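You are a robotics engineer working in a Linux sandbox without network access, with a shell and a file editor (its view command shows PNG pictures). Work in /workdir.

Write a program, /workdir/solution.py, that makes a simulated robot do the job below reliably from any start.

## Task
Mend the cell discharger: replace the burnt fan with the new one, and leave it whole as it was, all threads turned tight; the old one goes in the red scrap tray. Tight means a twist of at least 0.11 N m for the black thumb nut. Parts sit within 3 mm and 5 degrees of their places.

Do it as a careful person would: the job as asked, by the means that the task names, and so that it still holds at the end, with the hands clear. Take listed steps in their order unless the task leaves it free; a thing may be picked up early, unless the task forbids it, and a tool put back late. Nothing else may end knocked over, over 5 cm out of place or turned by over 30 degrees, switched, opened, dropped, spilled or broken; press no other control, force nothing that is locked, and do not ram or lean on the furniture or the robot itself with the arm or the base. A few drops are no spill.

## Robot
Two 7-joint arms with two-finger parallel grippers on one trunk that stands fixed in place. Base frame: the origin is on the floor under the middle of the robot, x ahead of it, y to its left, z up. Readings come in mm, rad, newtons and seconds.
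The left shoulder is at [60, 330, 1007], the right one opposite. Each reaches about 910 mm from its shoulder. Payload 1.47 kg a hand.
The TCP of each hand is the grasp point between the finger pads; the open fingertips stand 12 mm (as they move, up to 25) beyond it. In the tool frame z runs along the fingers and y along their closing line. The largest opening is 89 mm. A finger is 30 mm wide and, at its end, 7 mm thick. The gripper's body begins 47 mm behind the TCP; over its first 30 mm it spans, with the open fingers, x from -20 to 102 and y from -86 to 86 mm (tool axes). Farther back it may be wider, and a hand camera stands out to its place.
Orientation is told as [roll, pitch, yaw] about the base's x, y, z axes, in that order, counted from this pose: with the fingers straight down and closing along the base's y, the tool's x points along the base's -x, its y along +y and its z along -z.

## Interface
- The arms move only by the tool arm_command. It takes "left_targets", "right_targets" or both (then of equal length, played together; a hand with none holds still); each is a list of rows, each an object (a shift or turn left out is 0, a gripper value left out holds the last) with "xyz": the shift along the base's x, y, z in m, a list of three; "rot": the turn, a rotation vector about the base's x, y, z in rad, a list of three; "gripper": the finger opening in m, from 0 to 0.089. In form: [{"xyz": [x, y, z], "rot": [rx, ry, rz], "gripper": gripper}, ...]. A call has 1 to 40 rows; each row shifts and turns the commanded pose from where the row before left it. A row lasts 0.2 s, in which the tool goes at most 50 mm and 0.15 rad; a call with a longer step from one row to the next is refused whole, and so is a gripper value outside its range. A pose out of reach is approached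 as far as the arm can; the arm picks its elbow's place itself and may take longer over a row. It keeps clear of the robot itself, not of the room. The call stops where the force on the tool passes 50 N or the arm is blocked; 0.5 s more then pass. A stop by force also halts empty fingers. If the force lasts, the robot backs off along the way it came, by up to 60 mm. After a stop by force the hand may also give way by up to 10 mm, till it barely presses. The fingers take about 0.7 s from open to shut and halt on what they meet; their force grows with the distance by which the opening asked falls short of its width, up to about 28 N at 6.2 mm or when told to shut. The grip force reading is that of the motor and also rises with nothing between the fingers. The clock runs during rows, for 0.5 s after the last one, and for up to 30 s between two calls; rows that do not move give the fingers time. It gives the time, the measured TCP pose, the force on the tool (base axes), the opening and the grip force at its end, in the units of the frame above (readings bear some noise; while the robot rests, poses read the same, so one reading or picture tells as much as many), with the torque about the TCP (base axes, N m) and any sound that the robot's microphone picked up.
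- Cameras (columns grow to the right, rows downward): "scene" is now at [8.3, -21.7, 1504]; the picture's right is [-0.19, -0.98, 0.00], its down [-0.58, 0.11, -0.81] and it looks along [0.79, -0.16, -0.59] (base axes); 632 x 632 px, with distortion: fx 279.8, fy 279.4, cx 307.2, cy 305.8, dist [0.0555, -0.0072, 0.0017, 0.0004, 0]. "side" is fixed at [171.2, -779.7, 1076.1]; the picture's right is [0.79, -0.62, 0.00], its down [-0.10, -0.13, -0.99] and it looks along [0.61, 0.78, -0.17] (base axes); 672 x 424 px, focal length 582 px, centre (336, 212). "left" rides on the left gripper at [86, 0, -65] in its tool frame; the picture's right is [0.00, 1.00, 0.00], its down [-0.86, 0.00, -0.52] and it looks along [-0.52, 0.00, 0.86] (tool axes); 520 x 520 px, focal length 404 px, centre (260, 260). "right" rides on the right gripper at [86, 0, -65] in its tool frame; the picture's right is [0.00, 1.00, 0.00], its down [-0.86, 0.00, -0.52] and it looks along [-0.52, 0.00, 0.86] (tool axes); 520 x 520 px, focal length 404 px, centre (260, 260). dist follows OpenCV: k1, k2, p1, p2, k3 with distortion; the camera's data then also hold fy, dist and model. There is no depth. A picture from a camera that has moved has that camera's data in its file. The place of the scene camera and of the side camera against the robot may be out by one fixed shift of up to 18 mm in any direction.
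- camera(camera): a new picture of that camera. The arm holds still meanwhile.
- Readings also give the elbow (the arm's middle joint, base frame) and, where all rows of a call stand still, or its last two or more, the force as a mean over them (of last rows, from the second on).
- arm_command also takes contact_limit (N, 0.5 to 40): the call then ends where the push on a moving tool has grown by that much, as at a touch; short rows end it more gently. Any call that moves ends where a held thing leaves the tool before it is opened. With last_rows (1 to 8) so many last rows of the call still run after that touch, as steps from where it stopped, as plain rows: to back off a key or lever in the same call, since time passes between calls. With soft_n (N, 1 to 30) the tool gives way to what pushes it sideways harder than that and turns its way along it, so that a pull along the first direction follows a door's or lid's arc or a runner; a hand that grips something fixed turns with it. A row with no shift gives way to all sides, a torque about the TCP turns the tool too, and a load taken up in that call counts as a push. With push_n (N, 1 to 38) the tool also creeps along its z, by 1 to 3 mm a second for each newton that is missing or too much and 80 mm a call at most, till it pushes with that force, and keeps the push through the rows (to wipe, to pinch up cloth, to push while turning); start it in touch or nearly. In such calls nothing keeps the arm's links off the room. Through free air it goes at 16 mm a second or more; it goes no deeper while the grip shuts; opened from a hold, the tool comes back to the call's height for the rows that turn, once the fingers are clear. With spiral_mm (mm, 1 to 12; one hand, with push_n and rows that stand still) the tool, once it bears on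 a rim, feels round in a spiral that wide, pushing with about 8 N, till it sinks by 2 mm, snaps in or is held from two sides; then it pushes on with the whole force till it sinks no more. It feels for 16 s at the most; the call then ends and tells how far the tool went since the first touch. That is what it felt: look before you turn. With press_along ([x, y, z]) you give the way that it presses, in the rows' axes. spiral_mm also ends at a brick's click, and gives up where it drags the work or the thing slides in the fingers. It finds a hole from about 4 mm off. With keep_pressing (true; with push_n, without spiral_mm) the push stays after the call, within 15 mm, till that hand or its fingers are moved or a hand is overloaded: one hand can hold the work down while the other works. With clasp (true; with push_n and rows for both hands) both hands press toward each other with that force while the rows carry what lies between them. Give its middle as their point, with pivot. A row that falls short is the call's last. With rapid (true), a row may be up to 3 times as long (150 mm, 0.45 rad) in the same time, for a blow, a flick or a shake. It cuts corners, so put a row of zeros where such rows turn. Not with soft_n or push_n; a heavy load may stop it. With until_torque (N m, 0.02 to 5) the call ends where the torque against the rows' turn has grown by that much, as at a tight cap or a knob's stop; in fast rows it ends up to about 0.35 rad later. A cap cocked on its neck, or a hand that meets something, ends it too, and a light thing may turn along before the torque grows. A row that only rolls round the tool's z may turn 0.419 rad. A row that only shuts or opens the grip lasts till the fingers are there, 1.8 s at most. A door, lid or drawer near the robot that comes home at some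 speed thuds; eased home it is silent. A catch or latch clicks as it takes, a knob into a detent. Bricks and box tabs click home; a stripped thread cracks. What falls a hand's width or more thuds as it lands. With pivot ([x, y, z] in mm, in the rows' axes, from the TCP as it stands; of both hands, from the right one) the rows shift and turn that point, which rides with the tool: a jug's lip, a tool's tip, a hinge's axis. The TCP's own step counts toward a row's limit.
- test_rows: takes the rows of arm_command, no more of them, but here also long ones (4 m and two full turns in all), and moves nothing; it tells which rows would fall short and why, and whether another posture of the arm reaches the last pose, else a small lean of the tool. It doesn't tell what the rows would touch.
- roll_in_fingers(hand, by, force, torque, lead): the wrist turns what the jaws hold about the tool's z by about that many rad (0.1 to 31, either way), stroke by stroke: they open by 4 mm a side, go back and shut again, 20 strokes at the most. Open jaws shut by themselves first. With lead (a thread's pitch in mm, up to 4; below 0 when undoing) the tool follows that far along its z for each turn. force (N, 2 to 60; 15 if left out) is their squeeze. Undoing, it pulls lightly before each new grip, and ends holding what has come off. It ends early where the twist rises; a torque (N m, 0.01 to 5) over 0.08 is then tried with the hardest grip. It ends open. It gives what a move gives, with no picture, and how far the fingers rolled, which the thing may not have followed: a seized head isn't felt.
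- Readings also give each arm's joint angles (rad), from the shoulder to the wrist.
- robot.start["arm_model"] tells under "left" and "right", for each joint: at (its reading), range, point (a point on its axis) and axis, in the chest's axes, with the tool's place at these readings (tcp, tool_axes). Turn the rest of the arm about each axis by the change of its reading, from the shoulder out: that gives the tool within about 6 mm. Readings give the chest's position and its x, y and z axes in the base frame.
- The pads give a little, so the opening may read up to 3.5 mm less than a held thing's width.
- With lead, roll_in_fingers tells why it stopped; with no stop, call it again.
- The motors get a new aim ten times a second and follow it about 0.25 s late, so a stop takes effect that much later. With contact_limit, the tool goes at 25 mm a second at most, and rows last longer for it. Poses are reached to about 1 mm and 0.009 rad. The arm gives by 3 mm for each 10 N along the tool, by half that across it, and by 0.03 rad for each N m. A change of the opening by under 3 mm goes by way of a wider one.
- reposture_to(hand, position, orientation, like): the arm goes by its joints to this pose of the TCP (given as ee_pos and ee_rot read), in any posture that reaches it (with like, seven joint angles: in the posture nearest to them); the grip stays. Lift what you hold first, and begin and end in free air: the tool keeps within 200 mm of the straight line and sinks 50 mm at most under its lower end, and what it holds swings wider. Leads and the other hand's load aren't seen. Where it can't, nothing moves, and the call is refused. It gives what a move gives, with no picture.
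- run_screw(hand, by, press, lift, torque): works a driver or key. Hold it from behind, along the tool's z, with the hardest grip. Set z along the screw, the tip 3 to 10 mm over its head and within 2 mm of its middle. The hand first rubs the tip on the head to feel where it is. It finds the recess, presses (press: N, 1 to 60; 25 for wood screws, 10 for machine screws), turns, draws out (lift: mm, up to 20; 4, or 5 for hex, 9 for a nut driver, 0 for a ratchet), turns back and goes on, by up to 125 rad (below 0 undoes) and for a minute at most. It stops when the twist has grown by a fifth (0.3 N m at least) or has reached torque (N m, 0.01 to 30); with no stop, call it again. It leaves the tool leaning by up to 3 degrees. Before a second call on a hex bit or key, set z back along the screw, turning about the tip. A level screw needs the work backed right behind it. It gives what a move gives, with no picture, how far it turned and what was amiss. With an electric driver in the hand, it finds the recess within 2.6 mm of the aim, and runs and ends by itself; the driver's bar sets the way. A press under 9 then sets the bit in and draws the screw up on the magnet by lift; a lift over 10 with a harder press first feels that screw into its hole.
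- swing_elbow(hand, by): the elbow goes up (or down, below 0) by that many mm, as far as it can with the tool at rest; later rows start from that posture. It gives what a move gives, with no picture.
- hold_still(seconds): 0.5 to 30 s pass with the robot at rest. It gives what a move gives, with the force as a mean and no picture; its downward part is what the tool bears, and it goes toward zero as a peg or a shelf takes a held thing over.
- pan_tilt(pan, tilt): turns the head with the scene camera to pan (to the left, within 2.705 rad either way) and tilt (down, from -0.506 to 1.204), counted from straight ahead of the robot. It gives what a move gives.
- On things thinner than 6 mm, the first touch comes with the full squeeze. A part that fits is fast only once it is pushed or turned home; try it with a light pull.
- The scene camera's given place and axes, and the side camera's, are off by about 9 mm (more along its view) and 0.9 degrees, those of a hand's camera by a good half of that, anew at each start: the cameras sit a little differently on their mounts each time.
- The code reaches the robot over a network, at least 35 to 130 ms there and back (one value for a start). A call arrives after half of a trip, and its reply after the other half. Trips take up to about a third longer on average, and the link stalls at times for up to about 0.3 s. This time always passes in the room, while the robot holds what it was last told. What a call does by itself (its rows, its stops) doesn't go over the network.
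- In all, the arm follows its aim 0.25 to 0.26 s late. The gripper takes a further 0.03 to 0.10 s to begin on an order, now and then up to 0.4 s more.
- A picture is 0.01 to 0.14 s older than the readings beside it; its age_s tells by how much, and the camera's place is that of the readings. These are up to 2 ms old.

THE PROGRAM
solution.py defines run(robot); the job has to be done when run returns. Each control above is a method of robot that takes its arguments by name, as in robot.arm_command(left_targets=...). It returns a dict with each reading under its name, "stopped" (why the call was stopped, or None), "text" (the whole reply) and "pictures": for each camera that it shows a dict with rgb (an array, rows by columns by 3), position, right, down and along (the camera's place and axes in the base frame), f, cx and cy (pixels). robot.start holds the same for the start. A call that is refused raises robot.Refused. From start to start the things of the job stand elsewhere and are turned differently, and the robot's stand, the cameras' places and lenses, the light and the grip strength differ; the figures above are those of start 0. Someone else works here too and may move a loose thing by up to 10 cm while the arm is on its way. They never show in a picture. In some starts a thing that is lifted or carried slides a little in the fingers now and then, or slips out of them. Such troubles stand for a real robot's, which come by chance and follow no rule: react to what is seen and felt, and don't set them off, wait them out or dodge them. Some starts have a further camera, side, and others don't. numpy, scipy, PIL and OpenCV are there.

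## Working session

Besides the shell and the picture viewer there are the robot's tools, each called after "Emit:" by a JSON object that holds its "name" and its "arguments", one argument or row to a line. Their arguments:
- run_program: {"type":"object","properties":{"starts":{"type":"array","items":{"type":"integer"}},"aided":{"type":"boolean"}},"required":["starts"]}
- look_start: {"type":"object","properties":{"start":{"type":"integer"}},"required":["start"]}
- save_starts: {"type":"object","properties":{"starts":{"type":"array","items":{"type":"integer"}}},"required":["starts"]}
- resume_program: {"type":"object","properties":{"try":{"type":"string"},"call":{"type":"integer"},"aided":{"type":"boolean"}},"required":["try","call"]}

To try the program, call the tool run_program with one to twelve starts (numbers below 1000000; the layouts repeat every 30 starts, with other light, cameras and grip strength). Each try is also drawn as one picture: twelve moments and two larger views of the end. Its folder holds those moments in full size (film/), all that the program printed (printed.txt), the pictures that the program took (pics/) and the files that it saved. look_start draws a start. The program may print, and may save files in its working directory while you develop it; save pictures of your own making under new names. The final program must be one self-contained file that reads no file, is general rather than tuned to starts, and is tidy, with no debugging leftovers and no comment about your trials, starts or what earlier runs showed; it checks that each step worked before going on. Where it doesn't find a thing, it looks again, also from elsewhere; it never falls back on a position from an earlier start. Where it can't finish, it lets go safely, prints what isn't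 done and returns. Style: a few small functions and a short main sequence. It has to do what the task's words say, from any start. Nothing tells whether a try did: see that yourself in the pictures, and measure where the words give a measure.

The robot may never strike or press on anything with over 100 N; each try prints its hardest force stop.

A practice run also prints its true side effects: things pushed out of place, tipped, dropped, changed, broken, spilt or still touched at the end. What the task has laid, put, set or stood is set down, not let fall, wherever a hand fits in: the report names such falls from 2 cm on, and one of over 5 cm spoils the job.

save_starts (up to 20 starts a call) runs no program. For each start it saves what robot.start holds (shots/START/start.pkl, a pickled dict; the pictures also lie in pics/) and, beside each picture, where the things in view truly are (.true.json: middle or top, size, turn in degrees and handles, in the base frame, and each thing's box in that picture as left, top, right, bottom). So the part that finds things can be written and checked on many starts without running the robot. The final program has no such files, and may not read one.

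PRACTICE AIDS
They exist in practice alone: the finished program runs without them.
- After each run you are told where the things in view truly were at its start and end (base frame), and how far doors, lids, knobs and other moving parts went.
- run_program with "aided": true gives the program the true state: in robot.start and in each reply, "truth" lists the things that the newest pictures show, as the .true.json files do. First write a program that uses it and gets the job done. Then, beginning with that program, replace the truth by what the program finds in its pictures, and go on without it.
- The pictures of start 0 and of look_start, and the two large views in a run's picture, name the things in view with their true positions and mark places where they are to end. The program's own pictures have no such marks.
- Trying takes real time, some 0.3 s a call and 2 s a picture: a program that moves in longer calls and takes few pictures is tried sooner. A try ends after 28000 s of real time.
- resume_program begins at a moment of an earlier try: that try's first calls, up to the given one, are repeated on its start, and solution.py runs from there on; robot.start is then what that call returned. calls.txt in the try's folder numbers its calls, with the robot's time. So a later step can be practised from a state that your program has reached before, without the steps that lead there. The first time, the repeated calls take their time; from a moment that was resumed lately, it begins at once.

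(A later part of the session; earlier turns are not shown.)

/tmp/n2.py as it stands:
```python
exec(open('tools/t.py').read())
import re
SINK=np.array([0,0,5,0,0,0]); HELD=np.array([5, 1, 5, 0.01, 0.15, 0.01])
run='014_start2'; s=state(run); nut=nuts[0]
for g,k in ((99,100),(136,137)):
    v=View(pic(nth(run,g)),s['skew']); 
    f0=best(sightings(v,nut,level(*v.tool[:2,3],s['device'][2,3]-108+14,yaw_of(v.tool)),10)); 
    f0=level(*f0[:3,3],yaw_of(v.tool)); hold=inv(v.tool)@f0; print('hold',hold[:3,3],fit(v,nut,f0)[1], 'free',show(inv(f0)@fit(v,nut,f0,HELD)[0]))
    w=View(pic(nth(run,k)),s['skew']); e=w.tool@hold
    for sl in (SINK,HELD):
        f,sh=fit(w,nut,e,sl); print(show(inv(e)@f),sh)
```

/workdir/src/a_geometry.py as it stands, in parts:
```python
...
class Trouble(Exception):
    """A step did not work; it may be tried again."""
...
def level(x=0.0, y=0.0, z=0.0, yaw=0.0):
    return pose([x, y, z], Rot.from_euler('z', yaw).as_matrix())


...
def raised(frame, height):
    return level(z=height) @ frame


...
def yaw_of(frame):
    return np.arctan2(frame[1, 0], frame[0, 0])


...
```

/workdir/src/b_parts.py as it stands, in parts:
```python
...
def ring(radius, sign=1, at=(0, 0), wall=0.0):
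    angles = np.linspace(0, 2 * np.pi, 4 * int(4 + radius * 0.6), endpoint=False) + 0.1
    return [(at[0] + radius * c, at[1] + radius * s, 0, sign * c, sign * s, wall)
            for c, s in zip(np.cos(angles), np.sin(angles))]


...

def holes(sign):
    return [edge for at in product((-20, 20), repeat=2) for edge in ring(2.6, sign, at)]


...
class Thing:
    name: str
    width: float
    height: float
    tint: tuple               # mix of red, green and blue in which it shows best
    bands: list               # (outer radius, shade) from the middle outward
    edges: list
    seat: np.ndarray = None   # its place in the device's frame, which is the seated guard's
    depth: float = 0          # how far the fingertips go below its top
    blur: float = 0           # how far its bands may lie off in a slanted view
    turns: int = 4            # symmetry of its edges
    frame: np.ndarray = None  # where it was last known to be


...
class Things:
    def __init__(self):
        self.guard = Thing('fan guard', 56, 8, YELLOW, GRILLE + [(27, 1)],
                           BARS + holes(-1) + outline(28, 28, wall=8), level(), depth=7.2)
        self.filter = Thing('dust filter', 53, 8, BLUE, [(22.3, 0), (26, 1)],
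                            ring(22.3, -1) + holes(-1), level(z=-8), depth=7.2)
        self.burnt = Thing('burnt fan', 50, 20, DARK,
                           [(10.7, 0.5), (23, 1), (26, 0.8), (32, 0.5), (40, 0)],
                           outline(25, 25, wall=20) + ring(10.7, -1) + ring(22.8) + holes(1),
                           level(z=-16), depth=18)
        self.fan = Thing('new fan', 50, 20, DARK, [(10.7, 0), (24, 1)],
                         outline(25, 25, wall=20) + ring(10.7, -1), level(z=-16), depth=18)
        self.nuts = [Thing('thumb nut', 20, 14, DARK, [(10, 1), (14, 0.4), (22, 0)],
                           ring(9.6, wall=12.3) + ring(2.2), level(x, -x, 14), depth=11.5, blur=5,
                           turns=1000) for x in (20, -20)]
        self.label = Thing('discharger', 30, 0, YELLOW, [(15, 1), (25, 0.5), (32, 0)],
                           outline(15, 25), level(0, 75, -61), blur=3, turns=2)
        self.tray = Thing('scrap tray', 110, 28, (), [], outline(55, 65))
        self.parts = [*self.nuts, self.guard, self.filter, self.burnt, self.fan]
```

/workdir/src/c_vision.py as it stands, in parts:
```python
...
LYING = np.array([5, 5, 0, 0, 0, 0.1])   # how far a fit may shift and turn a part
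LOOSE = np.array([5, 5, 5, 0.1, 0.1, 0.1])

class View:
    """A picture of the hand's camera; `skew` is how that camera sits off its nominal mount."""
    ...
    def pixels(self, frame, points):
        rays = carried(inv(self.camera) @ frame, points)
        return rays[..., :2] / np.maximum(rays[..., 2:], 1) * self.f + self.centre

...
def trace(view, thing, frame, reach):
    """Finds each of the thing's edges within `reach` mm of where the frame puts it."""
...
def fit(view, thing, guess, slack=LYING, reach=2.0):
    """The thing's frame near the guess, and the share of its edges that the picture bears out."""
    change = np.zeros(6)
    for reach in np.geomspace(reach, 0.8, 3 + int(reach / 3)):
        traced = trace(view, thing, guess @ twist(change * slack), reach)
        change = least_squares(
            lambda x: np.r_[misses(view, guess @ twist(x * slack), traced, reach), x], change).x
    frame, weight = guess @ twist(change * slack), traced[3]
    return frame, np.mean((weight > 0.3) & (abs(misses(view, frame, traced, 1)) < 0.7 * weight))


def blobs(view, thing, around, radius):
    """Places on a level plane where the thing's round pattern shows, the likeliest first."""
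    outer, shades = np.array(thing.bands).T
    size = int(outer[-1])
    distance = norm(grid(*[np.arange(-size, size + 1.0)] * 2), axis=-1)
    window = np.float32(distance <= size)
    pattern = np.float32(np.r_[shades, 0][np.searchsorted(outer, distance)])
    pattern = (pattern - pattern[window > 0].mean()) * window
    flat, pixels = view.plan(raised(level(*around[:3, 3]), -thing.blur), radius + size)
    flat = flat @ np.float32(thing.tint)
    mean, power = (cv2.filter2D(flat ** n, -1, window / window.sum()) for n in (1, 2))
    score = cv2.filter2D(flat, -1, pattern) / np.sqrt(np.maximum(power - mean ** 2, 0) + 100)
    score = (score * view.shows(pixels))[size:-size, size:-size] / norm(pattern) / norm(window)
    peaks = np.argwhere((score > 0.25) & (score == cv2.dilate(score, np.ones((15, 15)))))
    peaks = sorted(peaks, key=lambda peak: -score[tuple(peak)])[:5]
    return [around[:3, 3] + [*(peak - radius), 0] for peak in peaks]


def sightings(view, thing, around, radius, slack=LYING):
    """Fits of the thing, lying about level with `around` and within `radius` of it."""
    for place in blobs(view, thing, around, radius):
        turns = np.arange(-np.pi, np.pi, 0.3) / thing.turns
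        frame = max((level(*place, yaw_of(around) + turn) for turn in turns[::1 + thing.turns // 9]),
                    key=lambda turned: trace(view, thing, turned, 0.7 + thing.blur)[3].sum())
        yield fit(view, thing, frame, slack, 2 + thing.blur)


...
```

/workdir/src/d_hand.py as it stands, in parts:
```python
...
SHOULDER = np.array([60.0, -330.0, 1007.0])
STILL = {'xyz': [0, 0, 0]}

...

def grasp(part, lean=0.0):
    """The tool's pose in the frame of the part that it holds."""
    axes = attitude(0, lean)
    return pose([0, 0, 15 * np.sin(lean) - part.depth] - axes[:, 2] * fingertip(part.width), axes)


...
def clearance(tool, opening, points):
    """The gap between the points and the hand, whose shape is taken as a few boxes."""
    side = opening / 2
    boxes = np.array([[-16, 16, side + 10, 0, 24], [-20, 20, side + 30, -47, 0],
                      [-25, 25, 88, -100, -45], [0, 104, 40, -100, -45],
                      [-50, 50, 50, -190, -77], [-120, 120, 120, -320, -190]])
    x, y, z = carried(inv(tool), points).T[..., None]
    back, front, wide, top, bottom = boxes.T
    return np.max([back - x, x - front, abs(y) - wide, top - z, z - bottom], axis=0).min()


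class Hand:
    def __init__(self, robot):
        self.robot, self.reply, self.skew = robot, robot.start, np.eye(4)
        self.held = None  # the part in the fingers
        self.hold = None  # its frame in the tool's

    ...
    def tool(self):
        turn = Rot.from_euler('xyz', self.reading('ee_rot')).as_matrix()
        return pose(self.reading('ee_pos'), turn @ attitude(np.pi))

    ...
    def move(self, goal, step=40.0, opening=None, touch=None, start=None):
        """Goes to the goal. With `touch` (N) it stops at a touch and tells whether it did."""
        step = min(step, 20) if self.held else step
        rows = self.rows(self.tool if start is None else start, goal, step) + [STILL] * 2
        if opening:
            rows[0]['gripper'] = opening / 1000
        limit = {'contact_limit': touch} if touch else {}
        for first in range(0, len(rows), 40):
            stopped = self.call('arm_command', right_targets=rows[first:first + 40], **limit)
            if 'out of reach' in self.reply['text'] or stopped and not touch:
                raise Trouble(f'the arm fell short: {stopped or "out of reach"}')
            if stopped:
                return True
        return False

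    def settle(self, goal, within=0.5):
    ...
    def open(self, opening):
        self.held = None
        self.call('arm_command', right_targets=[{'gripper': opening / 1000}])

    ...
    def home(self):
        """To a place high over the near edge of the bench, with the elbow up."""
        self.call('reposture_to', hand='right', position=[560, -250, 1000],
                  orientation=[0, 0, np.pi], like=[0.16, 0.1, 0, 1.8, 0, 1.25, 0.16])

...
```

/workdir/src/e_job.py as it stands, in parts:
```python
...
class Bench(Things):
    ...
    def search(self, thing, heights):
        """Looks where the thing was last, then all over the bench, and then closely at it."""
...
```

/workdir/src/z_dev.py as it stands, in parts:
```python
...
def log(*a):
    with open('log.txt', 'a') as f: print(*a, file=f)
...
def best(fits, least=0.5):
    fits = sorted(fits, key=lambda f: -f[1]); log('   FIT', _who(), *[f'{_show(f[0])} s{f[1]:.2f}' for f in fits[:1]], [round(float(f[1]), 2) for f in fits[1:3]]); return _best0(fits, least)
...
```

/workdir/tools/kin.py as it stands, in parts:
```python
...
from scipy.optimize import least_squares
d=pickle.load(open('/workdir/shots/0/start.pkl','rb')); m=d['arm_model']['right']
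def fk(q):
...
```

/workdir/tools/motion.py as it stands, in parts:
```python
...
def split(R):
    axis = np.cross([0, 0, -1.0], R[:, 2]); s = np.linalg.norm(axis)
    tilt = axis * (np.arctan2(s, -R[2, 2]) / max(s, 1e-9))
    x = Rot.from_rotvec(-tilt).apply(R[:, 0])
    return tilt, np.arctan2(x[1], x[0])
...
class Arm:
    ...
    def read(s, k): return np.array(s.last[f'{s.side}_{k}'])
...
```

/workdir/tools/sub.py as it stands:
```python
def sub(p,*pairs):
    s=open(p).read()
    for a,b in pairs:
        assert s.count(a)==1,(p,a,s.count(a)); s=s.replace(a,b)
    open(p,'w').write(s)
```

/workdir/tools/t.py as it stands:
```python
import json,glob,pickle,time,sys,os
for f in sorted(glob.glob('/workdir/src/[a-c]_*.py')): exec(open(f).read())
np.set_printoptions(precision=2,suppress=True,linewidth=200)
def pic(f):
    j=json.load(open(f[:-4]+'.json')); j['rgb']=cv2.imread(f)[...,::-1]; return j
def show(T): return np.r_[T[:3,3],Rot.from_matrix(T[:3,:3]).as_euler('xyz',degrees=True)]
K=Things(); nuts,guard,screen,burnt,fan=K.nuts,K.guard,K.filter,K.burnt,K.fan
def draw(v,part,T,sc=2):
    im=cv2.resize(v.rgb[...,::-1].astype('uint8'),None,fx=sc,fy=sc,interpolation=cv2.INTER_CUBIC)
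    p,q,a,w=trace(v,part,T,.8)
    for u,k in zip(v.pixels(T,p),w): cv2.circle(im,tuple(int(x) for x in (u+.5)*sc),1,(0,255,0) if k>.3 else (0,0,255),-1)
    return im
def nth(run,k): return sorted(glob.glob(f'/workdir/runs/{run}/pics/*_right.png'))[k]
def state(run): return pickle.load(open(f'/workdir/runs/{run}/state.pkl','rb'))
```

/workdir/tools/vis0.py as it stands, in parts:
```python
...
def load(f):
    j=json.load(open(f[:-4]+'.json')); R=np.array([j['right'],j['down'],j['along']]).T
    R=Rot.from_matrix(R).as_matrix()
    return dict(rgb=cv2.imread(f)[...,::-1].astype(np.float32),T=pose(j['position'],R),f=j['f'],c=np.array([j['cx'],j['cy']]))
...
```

View /workdir/v/a.png

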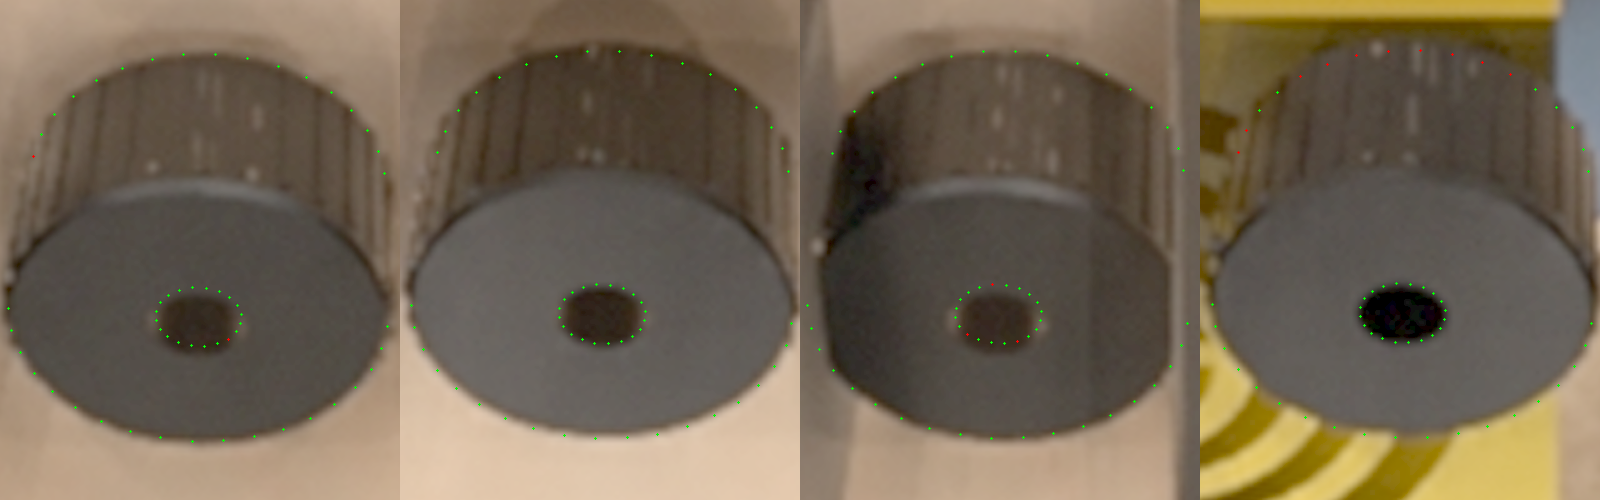

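```bash
cd /workdir && sed -i 's/ring(9.6, wall=12.3) + ring(2.2)/ring(9.5, wall=10) + ring(2.1)/' src/b_parts.py && python /tmp/n2.py && python /tmp/n.py | cut -c1-20,95-140; cat > /tmp/n4.py <<'E'
exec(open('tools/t.py').read())
import re
# bias of the free fit for plates: residual radii
for run,name,ks in (('014_start2','filter',(75,36)),('014_start2','guard',(89,30)),('014_start0','filter',(40,)),('014_start29','filter',(35,))):
    s=state(run); part=getattr(K,name)
    L=open(f'runs/{run}/log.txt').read().split('\n')
    if len(ks)==1:
        ks=[int(re.search(r'PIC(\d+)',l).group(1)) for l in L if '>lift PIC' in l][1:2]
    for k in ks:
        v=View(pic(nth(run,k)),s['skew']); z=s['device'][2,3]+(-100 if k>60 else part.seat[2,3])
        f0=best(sightings(v,part,level(*v.tool[:2,3],z,yaw_of(v.tool)),10),0); 
        p,q,a,w=trace(v,part,f0,1.0); e=np.array(part.edges)
        pred=v.pixels(f0,p); n=np.c_[e[:,3:5],0*e[:,0]]; d=((v.pixels(f0,p+n*.1)-pred)*a).sum(1)/.1
        rr=((q-pred)*a).sum(1)/d
        if name=='filter':
            m=len(ring(22.3)); print(run,name,k,np.round(rr[:m],1)[::5],np.round(rr[m:].reshape(4,-1).mean(1),2),show(inv(f0)@fit(v,part,f0,np.array([5, 1, 5, 0.01, 0.15, 0.01]))[0]))
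        else: print(run,name,k,show(inv(f0)@fit(v,part,f0,np.array([5, 1, 5, 0.01, 0.15, 0.01]))[0]))
E
python /tmp/n4.py
```

```text
hold [-0.18  0.01 13.66] 0.8214285714285714 free [-0.04  0.    0.03 -0.01 -0.69  0.  ]
[ 0.    0.    0.08  0.    0.   -0.  ] 0.8928571428571429
[ 0.16  0.05  0.27 -0.17 -0.78  0.  ] 0.8571428571428571
hold [ 0.21 -0.06 13.51] 0.875 free [ 0.5  -0.03  0.51 -0.06 -0.84  0.  ]
[ 0.    0.    0.02 -0.    0.    0.  ] 0.8214285714285714
[ 0.46 -0.05  0.47 -0.07 -0.65  0.  ] 0.7857142857142857
014_start0 15 0.41 f0.  -0.3] 0.54
014_start0 22 0.78 f.05 0.26] 0.50
014_start2 18 0.33 ft [ 0.17 -0.25] 0.70
014_start2 24 0.77 f0.05  0.01] 0.71
014_start28 14 0.38 t [ 0.14 -0.14] 0.77
014_start28 21 0.76 [-0.02  0.07] 0.55
014_start29 14 0.36 t [ 0.1 -0.1] 0.73
014_start29 20 0.78 [0.1  0.05] 0.71
014_start2 filter 75 [-0.1 -0.  -0.1 -0.1 -0.2 -0.1 -0.2 -0.2 -0.3 -0.4 -0.4 -0.3 -0.2 -0.1] [0.25 0.26 0.15 0.14] [ 0.9  -0.21  0.88 -0.04 -0.35  0.09]
014_start2 filter 36 [-0.1 -0.1 -0.1 -0.  -0.1 -0.  -0.  -0.  -0.1 -0.1 -0.1 -0.1 -0.1 -0.1] [ 0.29 -0.06  0.17  0.19] [ 0.34 -0.05  0.33 -0.02 -0.1   0.02]
014_start2 guard 89 [ 0.31 -0.02  0.3   0.03 -0.17 -0.2 ]
014_start2 guard 30 [-0.01  0.   -0.01  0.07 -0.02 -0.02]
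014_start0 filter 40 [-0.1 -0.1 -0.2 -0.1 -0.2 -0.2 -0.1 -0.1 -0.1 -0.1 -0.2 -0.2 -0.1 -0.1] [0.16 0.2  0.03 0.1 ] [ 0.48 -0.02  0.46 -0.01 -0.09  0.08]
014_start29 filter 34 [-0.1 -0.1 -0.2 -0.1 -0.2 -0.1 -0.1 -0.  -0.2 -0.2 -0.  -0.3 -0.2 -0.1] [0.31 0.11 0.02 0.2 ] [ 0.55  0.03  0.53 -0.06 -0.07  0.  ]
```

```bash
cd /workdir && sed -n '/^#294/,/^#350/p' runs/014_start2/log.txt | sed 's/right joints allow[^;]*//' | grep -v "PIC" | cut -c1-330 | sed 's/F \[[^]]*\] //' 
```

```text
#294 w>screw_on>slip_on>move [685.0, -279.0, 887.9] [-0.012, -0.028, -2.707] o 18.7 j -0.192 -0.422 t 783.8 
#296 w>screw_on>slip_on>move contact_limit=3 [685.0, -276.9, 883.0] [-0.012, -0.028, -2.7] o 18.7 j -0.188 -0.428 t 785.8 
#297 w>screw_on>slip_on>open [685.0, -276.9, 882.9] [-0.012, -0.028, -2.7] o 32.1 j -0.188 -0.428 t 786.8 
#299 w>screw_on>settle>move [682.9, -279.2, 880.4] [0.003, 0.002, -2.952] o 32.1 j -0.234 -0.194 t 788.4 
#301 w>screw_on>settle>move [681.6, -279.9, 880.4] [0.003, 0.002, -2.952] o 32.1 j -0.236 -0.195 t 789.6 
#303 w>screw_on>settle>move [681.6, -279.9, 879.4] [0.003, 0.002, -2.952] o 32.1 j -0.234 -0.195 t 790.9 
#305 w>screw_on>settle>move [681.7, -279.9, 879.5] [0.003, 0.002, -2.952] o 32.1 j -0.234 -0.195 t 792.1 
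#307 w>screw_on>roll by=31 torque=0.15 [682.4, -279.9, 880.4] [0.003, 0.002, -2.952] o 0.3 j -0.234 -0.194 t 794.5 fingers rolled: 0.0 stopped: the jaws are shut, and hold nothing
#308 w>screw_on>roll by=31 torque=0.15 [682.4, -279.9, 880.4] [0.003, 0.002, -2.952] o 0.3 j -0.234 -0.194 t 796.6 fingers rolled: 0.0 stopped: the jaws are shut, and hold nothing
#309 w>screw_on>roll by=31 torque=0.15 [682.4, -279.9, 880.4] [0.003, 0.002, -2.952] o 0.3 j -0.234 -0.194 t 798.7 fingers rolled: 0.0 stopped: the jaws are shut, and hold nothing
#310 w>screw_on>roll by=31 torque=0.15 [682.4, -279.9, 880.4] [0.003, 0.002, -2.952] o 0.3 j -0.234 -0.194 t 800.7 fingers rolled: 0.0 stopped: the jaws are shut, and hold nothing
#311 w>screw_on>move [681.9, -279.6, 904.9] [0.003, 0.002, -2.952] o 0.3 j -0.236 -0.188 t 802.5 
#312 w>screw_on>home [559.7, -250.1, 1000.3] [0.003, 0.004, 3.142] o 0.3 j -0.009 0.161 t 803.8
#313 look_from>go>travel>move [657.8, -263.6, 899.6] [0.0, -0.002, -2.95] o 87.8 j -0.003 -0.082 t 805.5 
#314 look_from>go>travel>move [659.1, -263.7, 885.6] [0.0, -0.002, -2.952] o 87.8 j -0.003 -0.08 t 806.7 
   FIT w>screw_on>seated>over_stack [ 644.44 -189.53  786.55    0.      0.     10.48] s0.91 []
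   DEVICE [ 658.35 -263.62  847.55    0.      0.     10.78]
   FIT w>screw_on>seated [ 680.8  -278.24  861.55    0.      0.     10.79] s0.15 []
!!TROUBLE the nut is not screwed down tight
#316 look_from>go>travel>move [658.5, -262.8, 900.0] [0.0, -0.002, -2.952] o 87.8 j -0.003 -0.079 t 808.1 
#317 look_from>go>travel>move [658.3, -263.7, 885.2] [0.0, -0.002, -2.952] o 87.8 j -0.003 -0.08 t 809.2 
   FIT take>find>seated>over_stack [ 644.39 -189.54  786.55    0.      0.     10.5 ] s0.89 []
   DEVICE [ 658.32 -263.63  847.55    0.      0.     10.8 ]
   FIT screw_on>take>find>seated [ 683.27 -280.35  861.55    0.      0.     10.81] s0.08 []
#319 look_from>go>travel>move [572.0, -287.0, 917.5] [0.002, 0.536, -3.056] o 87.8 j -0.028 0.0 t 811.4 
   FIT take>find>search>seen [ 712.   -366.85  799.55    0.      0.     10.69] s0.23 [0.2, 0.2]
#321 look_from>go>travel>move [620.1, -159.7, 1049.7] [-0.002, 0.544, -3.142] o 87.8 j 0.148 0.527 t 816.4 
   FIT take>find>search>seen [739.61 -74.84 753.55   0.     0.   -90.09] s0.67 [0.4, 0.4]
#323 look_from>go>travel>move [636.1, -114.9, 917.4] [-0.005, 0.543, -2.791] o 87.8 j 0.211 0.127 t 822.8 
   FIT take>find>search>seen [739.67 -74.3  753.55   0.     0.   -83.47] s0.68 [0.37, 0.35]
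#325 close_in>go>travel>move [741.2, -81.1, 898.8] [0.004, 0.299, -1.449] o 34.4 j 0.524 -1.347 t 827.8 
#326 close_in>go>travel>move [741.2, -80.7, 794.4] [0.004, 0.299, -1.459] o 34.4 j 0.511 -1.36 t 829.8 
   FIT screw_on>take>lift>close_in [739.73 -73.95 753.55   0.     0.   101.73] s0.63 []
#329 lift>close_in>settle>move [741.7, -81.7, 788.2] [-0.002, 0.3, -1.365] o 34.4 j 0.518 -1.463 t 831.7 
#331 take>lift>close_in>move contact_limit=4 [740.3, -81.3, 770.5] [-0.002, 0.3, -1.365] o 34.4 j 0.515 -1.466 t 834.3 
#333 lift>close_in>settle>move [741.5, -81.6, 770.4] [-0.002, 0.3, -1.365] o 34.4 j 0.513 -1.468 t 835.6 
#335 screw_on>take>lift>shut_on [741.5, -81.6, 770.4] [-0.002, 0.3, -1.365] o 18.7 j 0.513 -1.468 t 836.6 
   FIT w>screw_on>take>lift [739.75 -74.22 753.55   0.     0.   111.36] s0.48 []
#337 screw_on>take>lift>move [741.4, -81.8, 780.2] [-0.002, 0.3, -1.365] o 18.7 j 0.515 -1.466 t 838.6 
#338 set_down>go>travel>move [739.1, -82.8, 878.7] [0.002, 0.3, -1.366] o 18.7 j 0.415 -1.464 t 840.5 right hand out of reach, approached as far as the arm can: row 6 (row 6: the arm is stretched; short by 21.0 mm and 0.0 rad) 
!!TROUBLE the arm fell short: out of reach
#339 look_from>go>travel>move [736.6, -83.7, 898.9] [0.005, 0.3, -1.365] o 18.7 j 0.36 -1.47 t 842.1 
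#340 look_from>go>travel>move [660.7, -262.6, 900.0] [-0.002, -0.002, -2.955] o 18.7 j -0.009 -0.079 t 845.8 
#341 look_from>go>travel>move [658.6, -263.6, 885.4] [-0.002, -0.002, -2.955] o 18.7 j -0.009 -0.082 t 847.0 
   FIT w>screw_on>slip_on>over_stack [ 644.67 -189.55  786.55    0.      0.     10.55] s0.89 []
   DEVICE [ 658.67 -263.63  847.55    0.      0.     10.85]
   HOLD thumb nut [-1.37  0.43 -2.43  0.03 -0.76  0.  ] s0.43
   FIT w>screw_on>slip_on>check_hold [ 658.49 -262.83  864.98    3.1    16.5    20.74] s0.45 [0.45, 0.43]
#343 w>screw_on>slip_on>move [674.9, -280.0, 890.1] [-0.007, 0.306, -3.122] o 18.7 j -0.049 0.061 t 853.8 
#345 screw_on>slip_on>settle>move [674.8, -280.7, 888.8] [-0.007, 0.303, -3.122] o 18.7 j -0.049 0.058 t 855.0 
#347 screw_on>slip_on>settle>move [675.8, -280.1, 888.7] [-0.007, 0.303, -3.122] o 18.7 j -0.049 0.059 t 856.3 
#349 screw_on>slip_on>settle>move [674.6, -279.7, 889.8] [-0.007, 0.303, -3.122] o 18.7 j -0.049 0.061 t 857.5 
```

```bash
cd /workdir && grep -h ">roll" runs/014_start2/log.txt | sed 's/right joints allow[^;]*//; s/F \[[^]]*\] //' | cut -c1-250 | sed -n '1,3p;9,20p'; grep -E "slip_on.*(contact_limit|push_n)" runs/014_start2/log.txt | sed 's/right joints allow.*//' | cut -c1-200; grep DEVICE runs/014_start2/log.txt | uniq | tail -8; grep -E "scrap>set_down|scrap>search>seen" runs/014_start2/log.txt | cut -c1-140
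```

```text
#42 take>lift>unscrew>roll by=-31 [683.2, -277.6, 877.6] [0.007, -0.016, -0.147] o 30.5 j 0.504 -2.719 t 119.5 fingers rolled: -15.359
#43 take>lift>unscrew>roll by=-31 [682.7, -277.6, 878.7] [0.019, -0.009, 0.028] o 30.5 j 0.562 -2.883 t 191.2 fingers rolled: -15.882
#44 take>lift>unscrew>roll by=-31 [683.4, -277.8, 886.3] [0.014, 0.001, 0.038] o 20.1 j 0.567 -2.894 t 235.2 fingers rolled: -9.425 stopped: it has come off its thread and is still held
#309 w>screw_on>roll by=31 torque=0.15 [682.4, -279.9, 880.4] [0.003, 0.002, -2.952] o 0.3 j -0.234 -0.194 t 798.7 fingers rolled: 0.0 stopped: the jaws are shut, and hold nothing
#310 w>screw_on>roll by=31 torque=0.15 [682.4, -279.9, 880.4] [0.003, 0.002, -2.952] o 0.3 j -0.234 -0.194 t 800.7 fingers rolled: 0.0 stopped: the jaws are shut, and hold nothing
#364 w>screw_on>roll by=31 torque=0.15 [681.8, -284.1, 878.8] [-0.007, -0.014, 0.178] o 29.6 j -0.511 2.845 t 938.4 fingers rolled: 18.85
#365 w>screw_on>roll by=31 torque=0.15 [681.5, -284.2, 876.5] [-0.009, -0.003, 0.171] o 28.9 j -0.506 2.855 t 997.1 fingers rolled: 15.708
#366 w>screw_on>roll by=31 torque=0.15 [681.5, -284.2, 876.0] [0.004, 0.012, 2.942] o 28.9 j -0.014 0.274 t 1028.4 fingers rolled: 3.211 stopped: the twist at the wrist rose to the torque asked for
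#367 w>screw_on>roll by=0.8 torque=0.2 [681.4, -284.1, 876.1] [0.002, 0.012, 2.778] o 28.9 j -0.042 0.428 t 1039.8 fingers rolled: 0.017 stopped: the twist at the wrist rose to the torque asked for
#411 w>screw_on>roll by=31 torque=0.15 [631.9, -257.8, 878.0] [0.014, 0.0, -0.07] o 30.2 j -0.723 3.06 t 1152.6 fingers rolled: 19.199
#412 w>screw_on>roll by=31 torque=0.15 [631.5, -257.7, 876.6] [0.009, -0.012, -0.08] o 28.7 j -0.763 3.058 t 1221.0 fingers rolled: 18.85
#413 w>screw_on>roll by=31 torque=0.15 [631.7, -257.7, 876.5] [-0.009, 0.004, 2.866] o 28.7 j -0.227 0.318 t 1240.3 fingers rolled: 0.035 stopped: the twist at the wrist rose to the torque asked for
#414 w>screw_on>roll by=0.8 torque=0.2 [631.7, -257.7, 876.5] [-0.005, 0.003, 2.691] o 28.7 j -0.251 0.489 t 1252.0 fingers rolled: 0.035 stopped: the twist at the wrist rose to the torque asked for
#202 w>put_on>slip_on>move contact_limit=3 [659.1, -261.7, 836.3] [-0.005, 0.004, -2.943] F [-0.1, 0.8, 1.0] o 50.1 j 0.168 -0.021 t 648.6 
#241 w>put_on>slip_on>move contact_limit=3 [658.0, -261.9, 854.7] [0.0, 0.003, -2.939] F [-0.3, 0.2, 0.4] o 52.8 j 0.141 -0.035 t 694.2 
#270 w>put_on>slip_on>move contact_limit=3 [658.8, -261.4, 876.3] [-0.005, -0.002, -2.937] F [0.1, 0.5, 0.4] o 55.8 j -0.017 -0.101 t 729.0 
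#271 w>put_on>slip_on push_n=8 [658.9, -264.3, 862.2] [-0.004, 0.0, -2.955] F [-0.2, 1.6, 5.6] o 55.8 j -0.016 -0.089 t 746.9 
#296 w>screw_on>slip_on>move contact_limit=3 [685.0, -276.9, 883.0] [-0.012, -0.028, -2.7] F [0.0, 0.6, 0.6] o 18.7 j -0.188 -0.428 t 785.8 
#354 w>screw_on>slip_on>move contact_limit=3 [675.3, -280.3, 884.6] [-0.007, 0.303, -3.122] F [-1.0, -0.8, 0.2] o 18.7 j -0.049 0.059 t 861.6 
#355 w>screw_on>slip_on push_n=8 [676.6, -284.4, 882.6] [-0.009, 0.298, -3.093] F [-4.6, -2.7, 1.6] o 18.4 j -0.031 0.007 t 871.6 
#398 w>screw_on>slip_on>move contact_limit=3 [634.8, -256.7, 882.8] [-0.002, -0.026, -3.039] F [0.2, 0.8, 0.2] o 18.5 j 0.031 0.033 t 1076.6 
#399 w>screw_on>slip_on push_n=8 [632.1, -257.3, 878.7] [0.002, -0.023, -3.046] F [-0.1, 0.0, 0.3] o 18.5 j 0.03 0.042 t 1083.8 
   DEVICE [ 658.52 -263.49  847.55    0.      0.     11.  ]
   DEVICE [ 658.53 -263.38  847.55    0.      0.     10.86]
   DEVICE [ 658.35 -263.62  847.55    0.      0.     10.78]
   DEVICE [ 658.32 -263.63  847.55    0.      0.     10.8 ]
   DEVICE [ 658.67 -263.63  847.55    0.      0.     10.85]
   DEVICE [ 657.99 -270.37  847.55    0.      0.     16.75]
   DEVICE [ 656.99 -270.4   847.55    0.      0.     16.71]
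   DEVICE [ 656.   -270.76  847.55    0.      0.     16.7 ]
   FIT w>scrap>search>seen [674.96   3.41 767.55   0.     0.    83.88] s0.98 []
#143 w>scrap>set_down PIC45 [673.73  -9.4  805.7 ]
#144 w>scrap>set_down>move contact_limit=4 [674.0, -9.7, 781.2] [0.004, 0.599, -1.637] F [0.6, 0.1, -0.5] o 50.0 j 0.574 -1.403 t 558.4 righ
#145 w>scrap>set_down>move contact_limit=3 [674.3, -10.0, 773.0] [0.004, 0.599, -1.637] F [0.1, -0.1, 1.1] o 50.0 j 0.572 -1.408 t 560.7 rig
#146 w>scrap>set_down>open [674.0, -10.4, 773.2] [0.004, 0.59, -1.637] F [-0.2, -0.6, 0.0] o 59.8 j 0.565 -1.4 t 561.7 right joints allow a 
#147 w>scrap>set_down>move [674.8, -10.9, 803.0] [0.002, 0.59, -1.639] F [-0.5, 0.3, -0.4] o 59.8 j 0.574 -1.377 t 563.4 right joints allow 
   FIT w>scrap>search>seen [675.4    4.01 763.55   0.     0.    85.92] s0.73 [0.3, 0.28]
```

```bash
cd /workdir && sed -n '/^#19[3-9]/,/^#204/p;/^#23[1-9]/,/^#243/p;/^#26[3-9]/,/^#275/p' runs/014_start2/log.txt | sed 's/right joints allow.*//; s/ j .*//; s/w>put_on>//; s/put_on>//' | grep -v "travel>move" | cut -c1-150
```

```text
#195 slip_on>over_stack>look_from PIC63 [ 657.69 -260.28  885.65]
   FIT slip_on>over_stack [ 643.45 -187.41  786.55    0.      0.     11.55] s1.00 []
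   DEVICE [ 658.74 -261.24  847.55    0.      0.     11.85]
   HOLD new fan [-0.15  0.05 -0.18 -0.09  0.36  0.03] s0.74
#196 slip_on>move [658.7, -261.2, 883.0] [-0.005, 0.002, -2.941] F [0.1, -0.9, -0.5] o 50.1
#197 slip_on>settle PIC64 [ 658.71 -260.62  882.67]
#198 slip_on>settle>move [658.8, -261.1, 883.1] [-0.005, 0.004, -2.941] F [0.1, 0.0, -0.4] o 50.1
#199 slip_on>settle PIC65 [ 658.83 -260.52  882.86]
#200 slip_on>settle>move [658.7, -262.1, 882.9] [-0.005, 0.004, -2.941] F [0.7, -0.2, -0.3] o 50.1
#201 slip_on>settle PIC66 [ 658.84 -261.63  882.94]
#202 slip_on>move contact_limit=3 [659.1, -261.7, 836.3] [-0.005, 0.004, -2.943] F [-0.1, 0.8, 1.0] o 50.1
#203 slip_on>open [659.1, -261.6, 836.3] [-0.005, 0.004, -2.943] F [-0.2, -0.8, 0.9] o 62.2
#204 move [658.9, -260.8, 865.8] [-0.005, 0.004, -2.943] F [0.7, 0.5, 0.4] o 62.2
#231 slip_on>settle PIC77 [ 657.83 -260.34  881.02]
#232 slip_on>settle>move [657.6, -262.1, 879.8] [-0.002, 0.003, -2.939] F [-0.3, -0.7, 1.1] o 52.8
#233 slip_on>settle PIC78 [ 657.51 -261.61  880.05]
#234 slip_on>settle>move [658.7, -262.1, 881.0] [-0.002, 0.003, -2.939] F [-0.6, -0.3, -0.2] o 52.8
#235 slip_on>settle PIC79 [ 658.72 -261.76  880.74]
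#236 slip_on>settle>move [659.0, -261.2, 882.1] [-0.002, 0.005, -2.939] F [0.6, -0.2, -0.8] o 52.8
#237 slip_on>settle PIC80 [ 658.96 -260.54  881.98]
#238 slip_on>settle>move [657.7, -262.1, 881.0] [-0.002, 0.003, -2.939] F [-0.4, 0.4, -0.7] o 52.8
#239 slip_on>settle PIC81 [ 657.72 -261.24  880.94]
#240 slip_on>settle>move [657.7, -262.1, 881.1] [-0.002, 0.003, -2.939] F [-1.1, 0.7, -0.4] o 52.8
#241 slip_on>move contact_limit=3 [658.0, -261.9, 854.7] [0.0, 0.003, -2.939] F [-0.3, 0.2, 0.4] o 52.8
#242 slip_on>open [658.0, -261.9, 854.7] [0.0, 0.003, -2.939] F [-0.3, -0.5, -0.2] o 64.9
#243 move [657.9, -261.9, 884.3] [0.0, 0.003, -2.939] F [0.8, 0.0, -1.0] o 64.9
#265 slip_on>over_stack>look_from PIC90 [ 659.14 -261.24  885.61]
   FIT slip_on>over_stack [ 643.6  -187.23  786.55    0.      0.     11.37] s0.97 []
   DEVICE [ 658.67 -261.1   847.55    0.      0.     11.68]
   HOLD fan guard [ 0.39 -0.04  0.34  0.06 -0.18  0.28] s0.85
#266 slip_on>move [658.6, -261.1, 882.2] [-0.005, -0.002, -2.937] F [-1.5, 0.2, -0.2] o 55.8
#267 slip_on>settle PIC91 [ 658.76 -260.58  882.09]
#268 slip_on>settle>move [658.4, -262.1, 881.0] [-0.005, -0.002, -2.937] F [-0.3, 0.0, 0.3] o 55.8
#269 slip_on>settle PIC92 [ 658.55 -261.28  881.  ]
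#270 slip_on>move contact_limit=3 [658.8, -261.4, 876.3] [-0.005, -0.002, -2.937] F [0.1, 0.5, 0.4] o 55.8
#271 slip_on push_n=8 [658.9, -264.3, 862.2] [-0.004, 0.0, -2.955] F [-0.2, 1.6, 5.6] o 55.8
#272 slip_on>open [658.7, -264.3, 862.1] [-0.004, 0.0, -2.955] F [-0.3, -0.7, -0.3] o 68.1
#273 move [657.5, -265.6, 886.8] [-0.004, 0.0, -2.955] F [-0.1, 0.1, 0.5] o 68.1
```

```bash
cd /workdir && python - <<'E'
import pickle
d=pickle.load(open('shots/0/start.pkl','rb')); print([j['range'] for j in d['arm_model']['right']['joints']] if 'joints' in d['arm_model']['right'] else d['arm_model']['right'])
exec(open('tools/sub.py').read())
sub('src/b_parts.py',
("def holes(sign):\n    return [edge for at in product((-20, 20), repeat=2) for edge in ring(2.6, sign, at)]",
 "def holes(sign):\n    return [edge for at in product((-20, 20), repeat=2) for edge in ring(2.55, sign, at)]"),
("ring(22.3, -1) + holes(-1)","ring(22.45, -1) + holes(-1)"),
("    blur: float = 0 ","    lean: float = 0           # how far the hand leans when it takes it\n    blur: float = 0 "),
("level(z=-16), depth=18)\n        self.fan","level(z=-16), depth=18, lean=0.6)\n        self.fan"),
("    turns: int = 4            # symmetry of its edges","    turns: int = 4            # symmetry of its edges, 0 if it is round"),
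("turns=1000","turns=0"))
sub('src/c_vision.py',
("LOOSE = np.array","SINKING = np.array([0, 0, 5, 0, 0, 0])\nLOOSE = np.array"),
("    change = np.zeros(6)\n","    change, slack = np.zeros(6), slack * [1, 1, 1, 1, 1, thing.turns > 0]\n"),
("def blobs(",'''def refit(view, thing, guesses, slack):
    """The best fit within the slack, unless the thing is borne out far better when it may tilt."""
    plain = [fit(view, thing, guess, slack, 3) for guess in guesses]
    tilted = [fit(view, thing, frame, LOOSE, 3) for frame, _ in plain]
    return best(plain + [(frame, share - 0.15) for frame, share in tilted], 0.3)


def blobs('''),
("""        turns = np.arange(-np.pi, np.pi, 0.3) / thing.turns
        frame = max((level(*place, yaw_of(around) + turn) for turn in turns[::1 + thing.turns // 9]),
""","""        turns = np.arange(-np.pi, np.pi, 0.3) / thing.turns if thing.turns else [0]
        frame = max((level(*place, yaw_of(around) + turn) for turn in turns),
"""))
sub('src/d_hand.py',
("STILL = {","HOME = [560, -250, 1000]\nSTILL = {"),
("def grasp(part, lean=0.0):\n    \"\"\"The tool's pose in the frame of the part that it holds.\"\"\"\n",
 "def grasp(part, lean=None):\n    \"\"\"The tool's pose in the frame of the part that it holds.\"\"\"\n    lean = part.lean if lean is None else lean\n"),
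("[[-16, 16, side + 10, 0, 24], [-20, 20, side + 30, -47, 0],","[[-16, 16, side + 11, -10, 24], [-17, 17, side + 32, -47, -10],"),
("                self.held = None\n                raise Trouble(f'the {part.name} left","                self.held, part.frame = None, raised(part.frame, -200)\n                raise Trouble(f'the {part.name} left"),
("""            if 'out of reach' in self.reply['text'] or stopped and not touch:
                raise Trouble(f'the arm fell short: {stopped or "out of reach"}')
            if stopped:
                return True
        return False
""","""            if stopped and touch:
                return True
            if stopped:
                raise Trouble(f'the arm stopped: {stopped}')
        if norm(self.tool[:3, 3] - goal[:3, 3]) > 15:
            raise Trouble('the arm fell short')
        return False
"""),
("position=[560, -250, 1000],\n                  orientation=[0, 0, np.pi], like","position=HOME, orientation=[0, 0, np.pi],\n                  like"),
)
E
```

```text
{'at': [1.02556, -0.43546, -0.36477, 2.06979, -0.15167, 1.48283, -2.43578], 'range': [[-3.05433, 3.05433], [-2.02458, 2.05949], [-3.05433, 3.05433], [-0.05236, 3.15905], [-3.05433, 3.05433], [-1.65806, 3.10669], [-3.05433, 3.05433]], 'point': [[60.0, -330.0, 0.0], [60.0, -330.0, 0.0], [-4.1, -435.7, 265.7], [35.0, -407.3, 286.4], [307.4, -190.6, 332.6], [307.4, -190.6, 332.6], [365.2, -141.3, 235.6]], 'axis': [[0.0, 0.0, 1.0], [-0.855, 0.5186, 0.0], [-0.2187, -0.3606, 0.9067], [-0.6311, 0.761, 0.1504], [0.7582, 0.6461, -0.0879], [-0.6486, 0.7611, 0.0], [0.0, -0.0001, -1.0]], 'slides': [False, False, False, False, False, False, False], 'tcp': [365.2, -141.3, 85.8], 'tool_axes': [[-1.0, 0.0, 0.0], [0.0, 1.0, -0.0001], [0.0, -0.0001, -1.0]]}
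```

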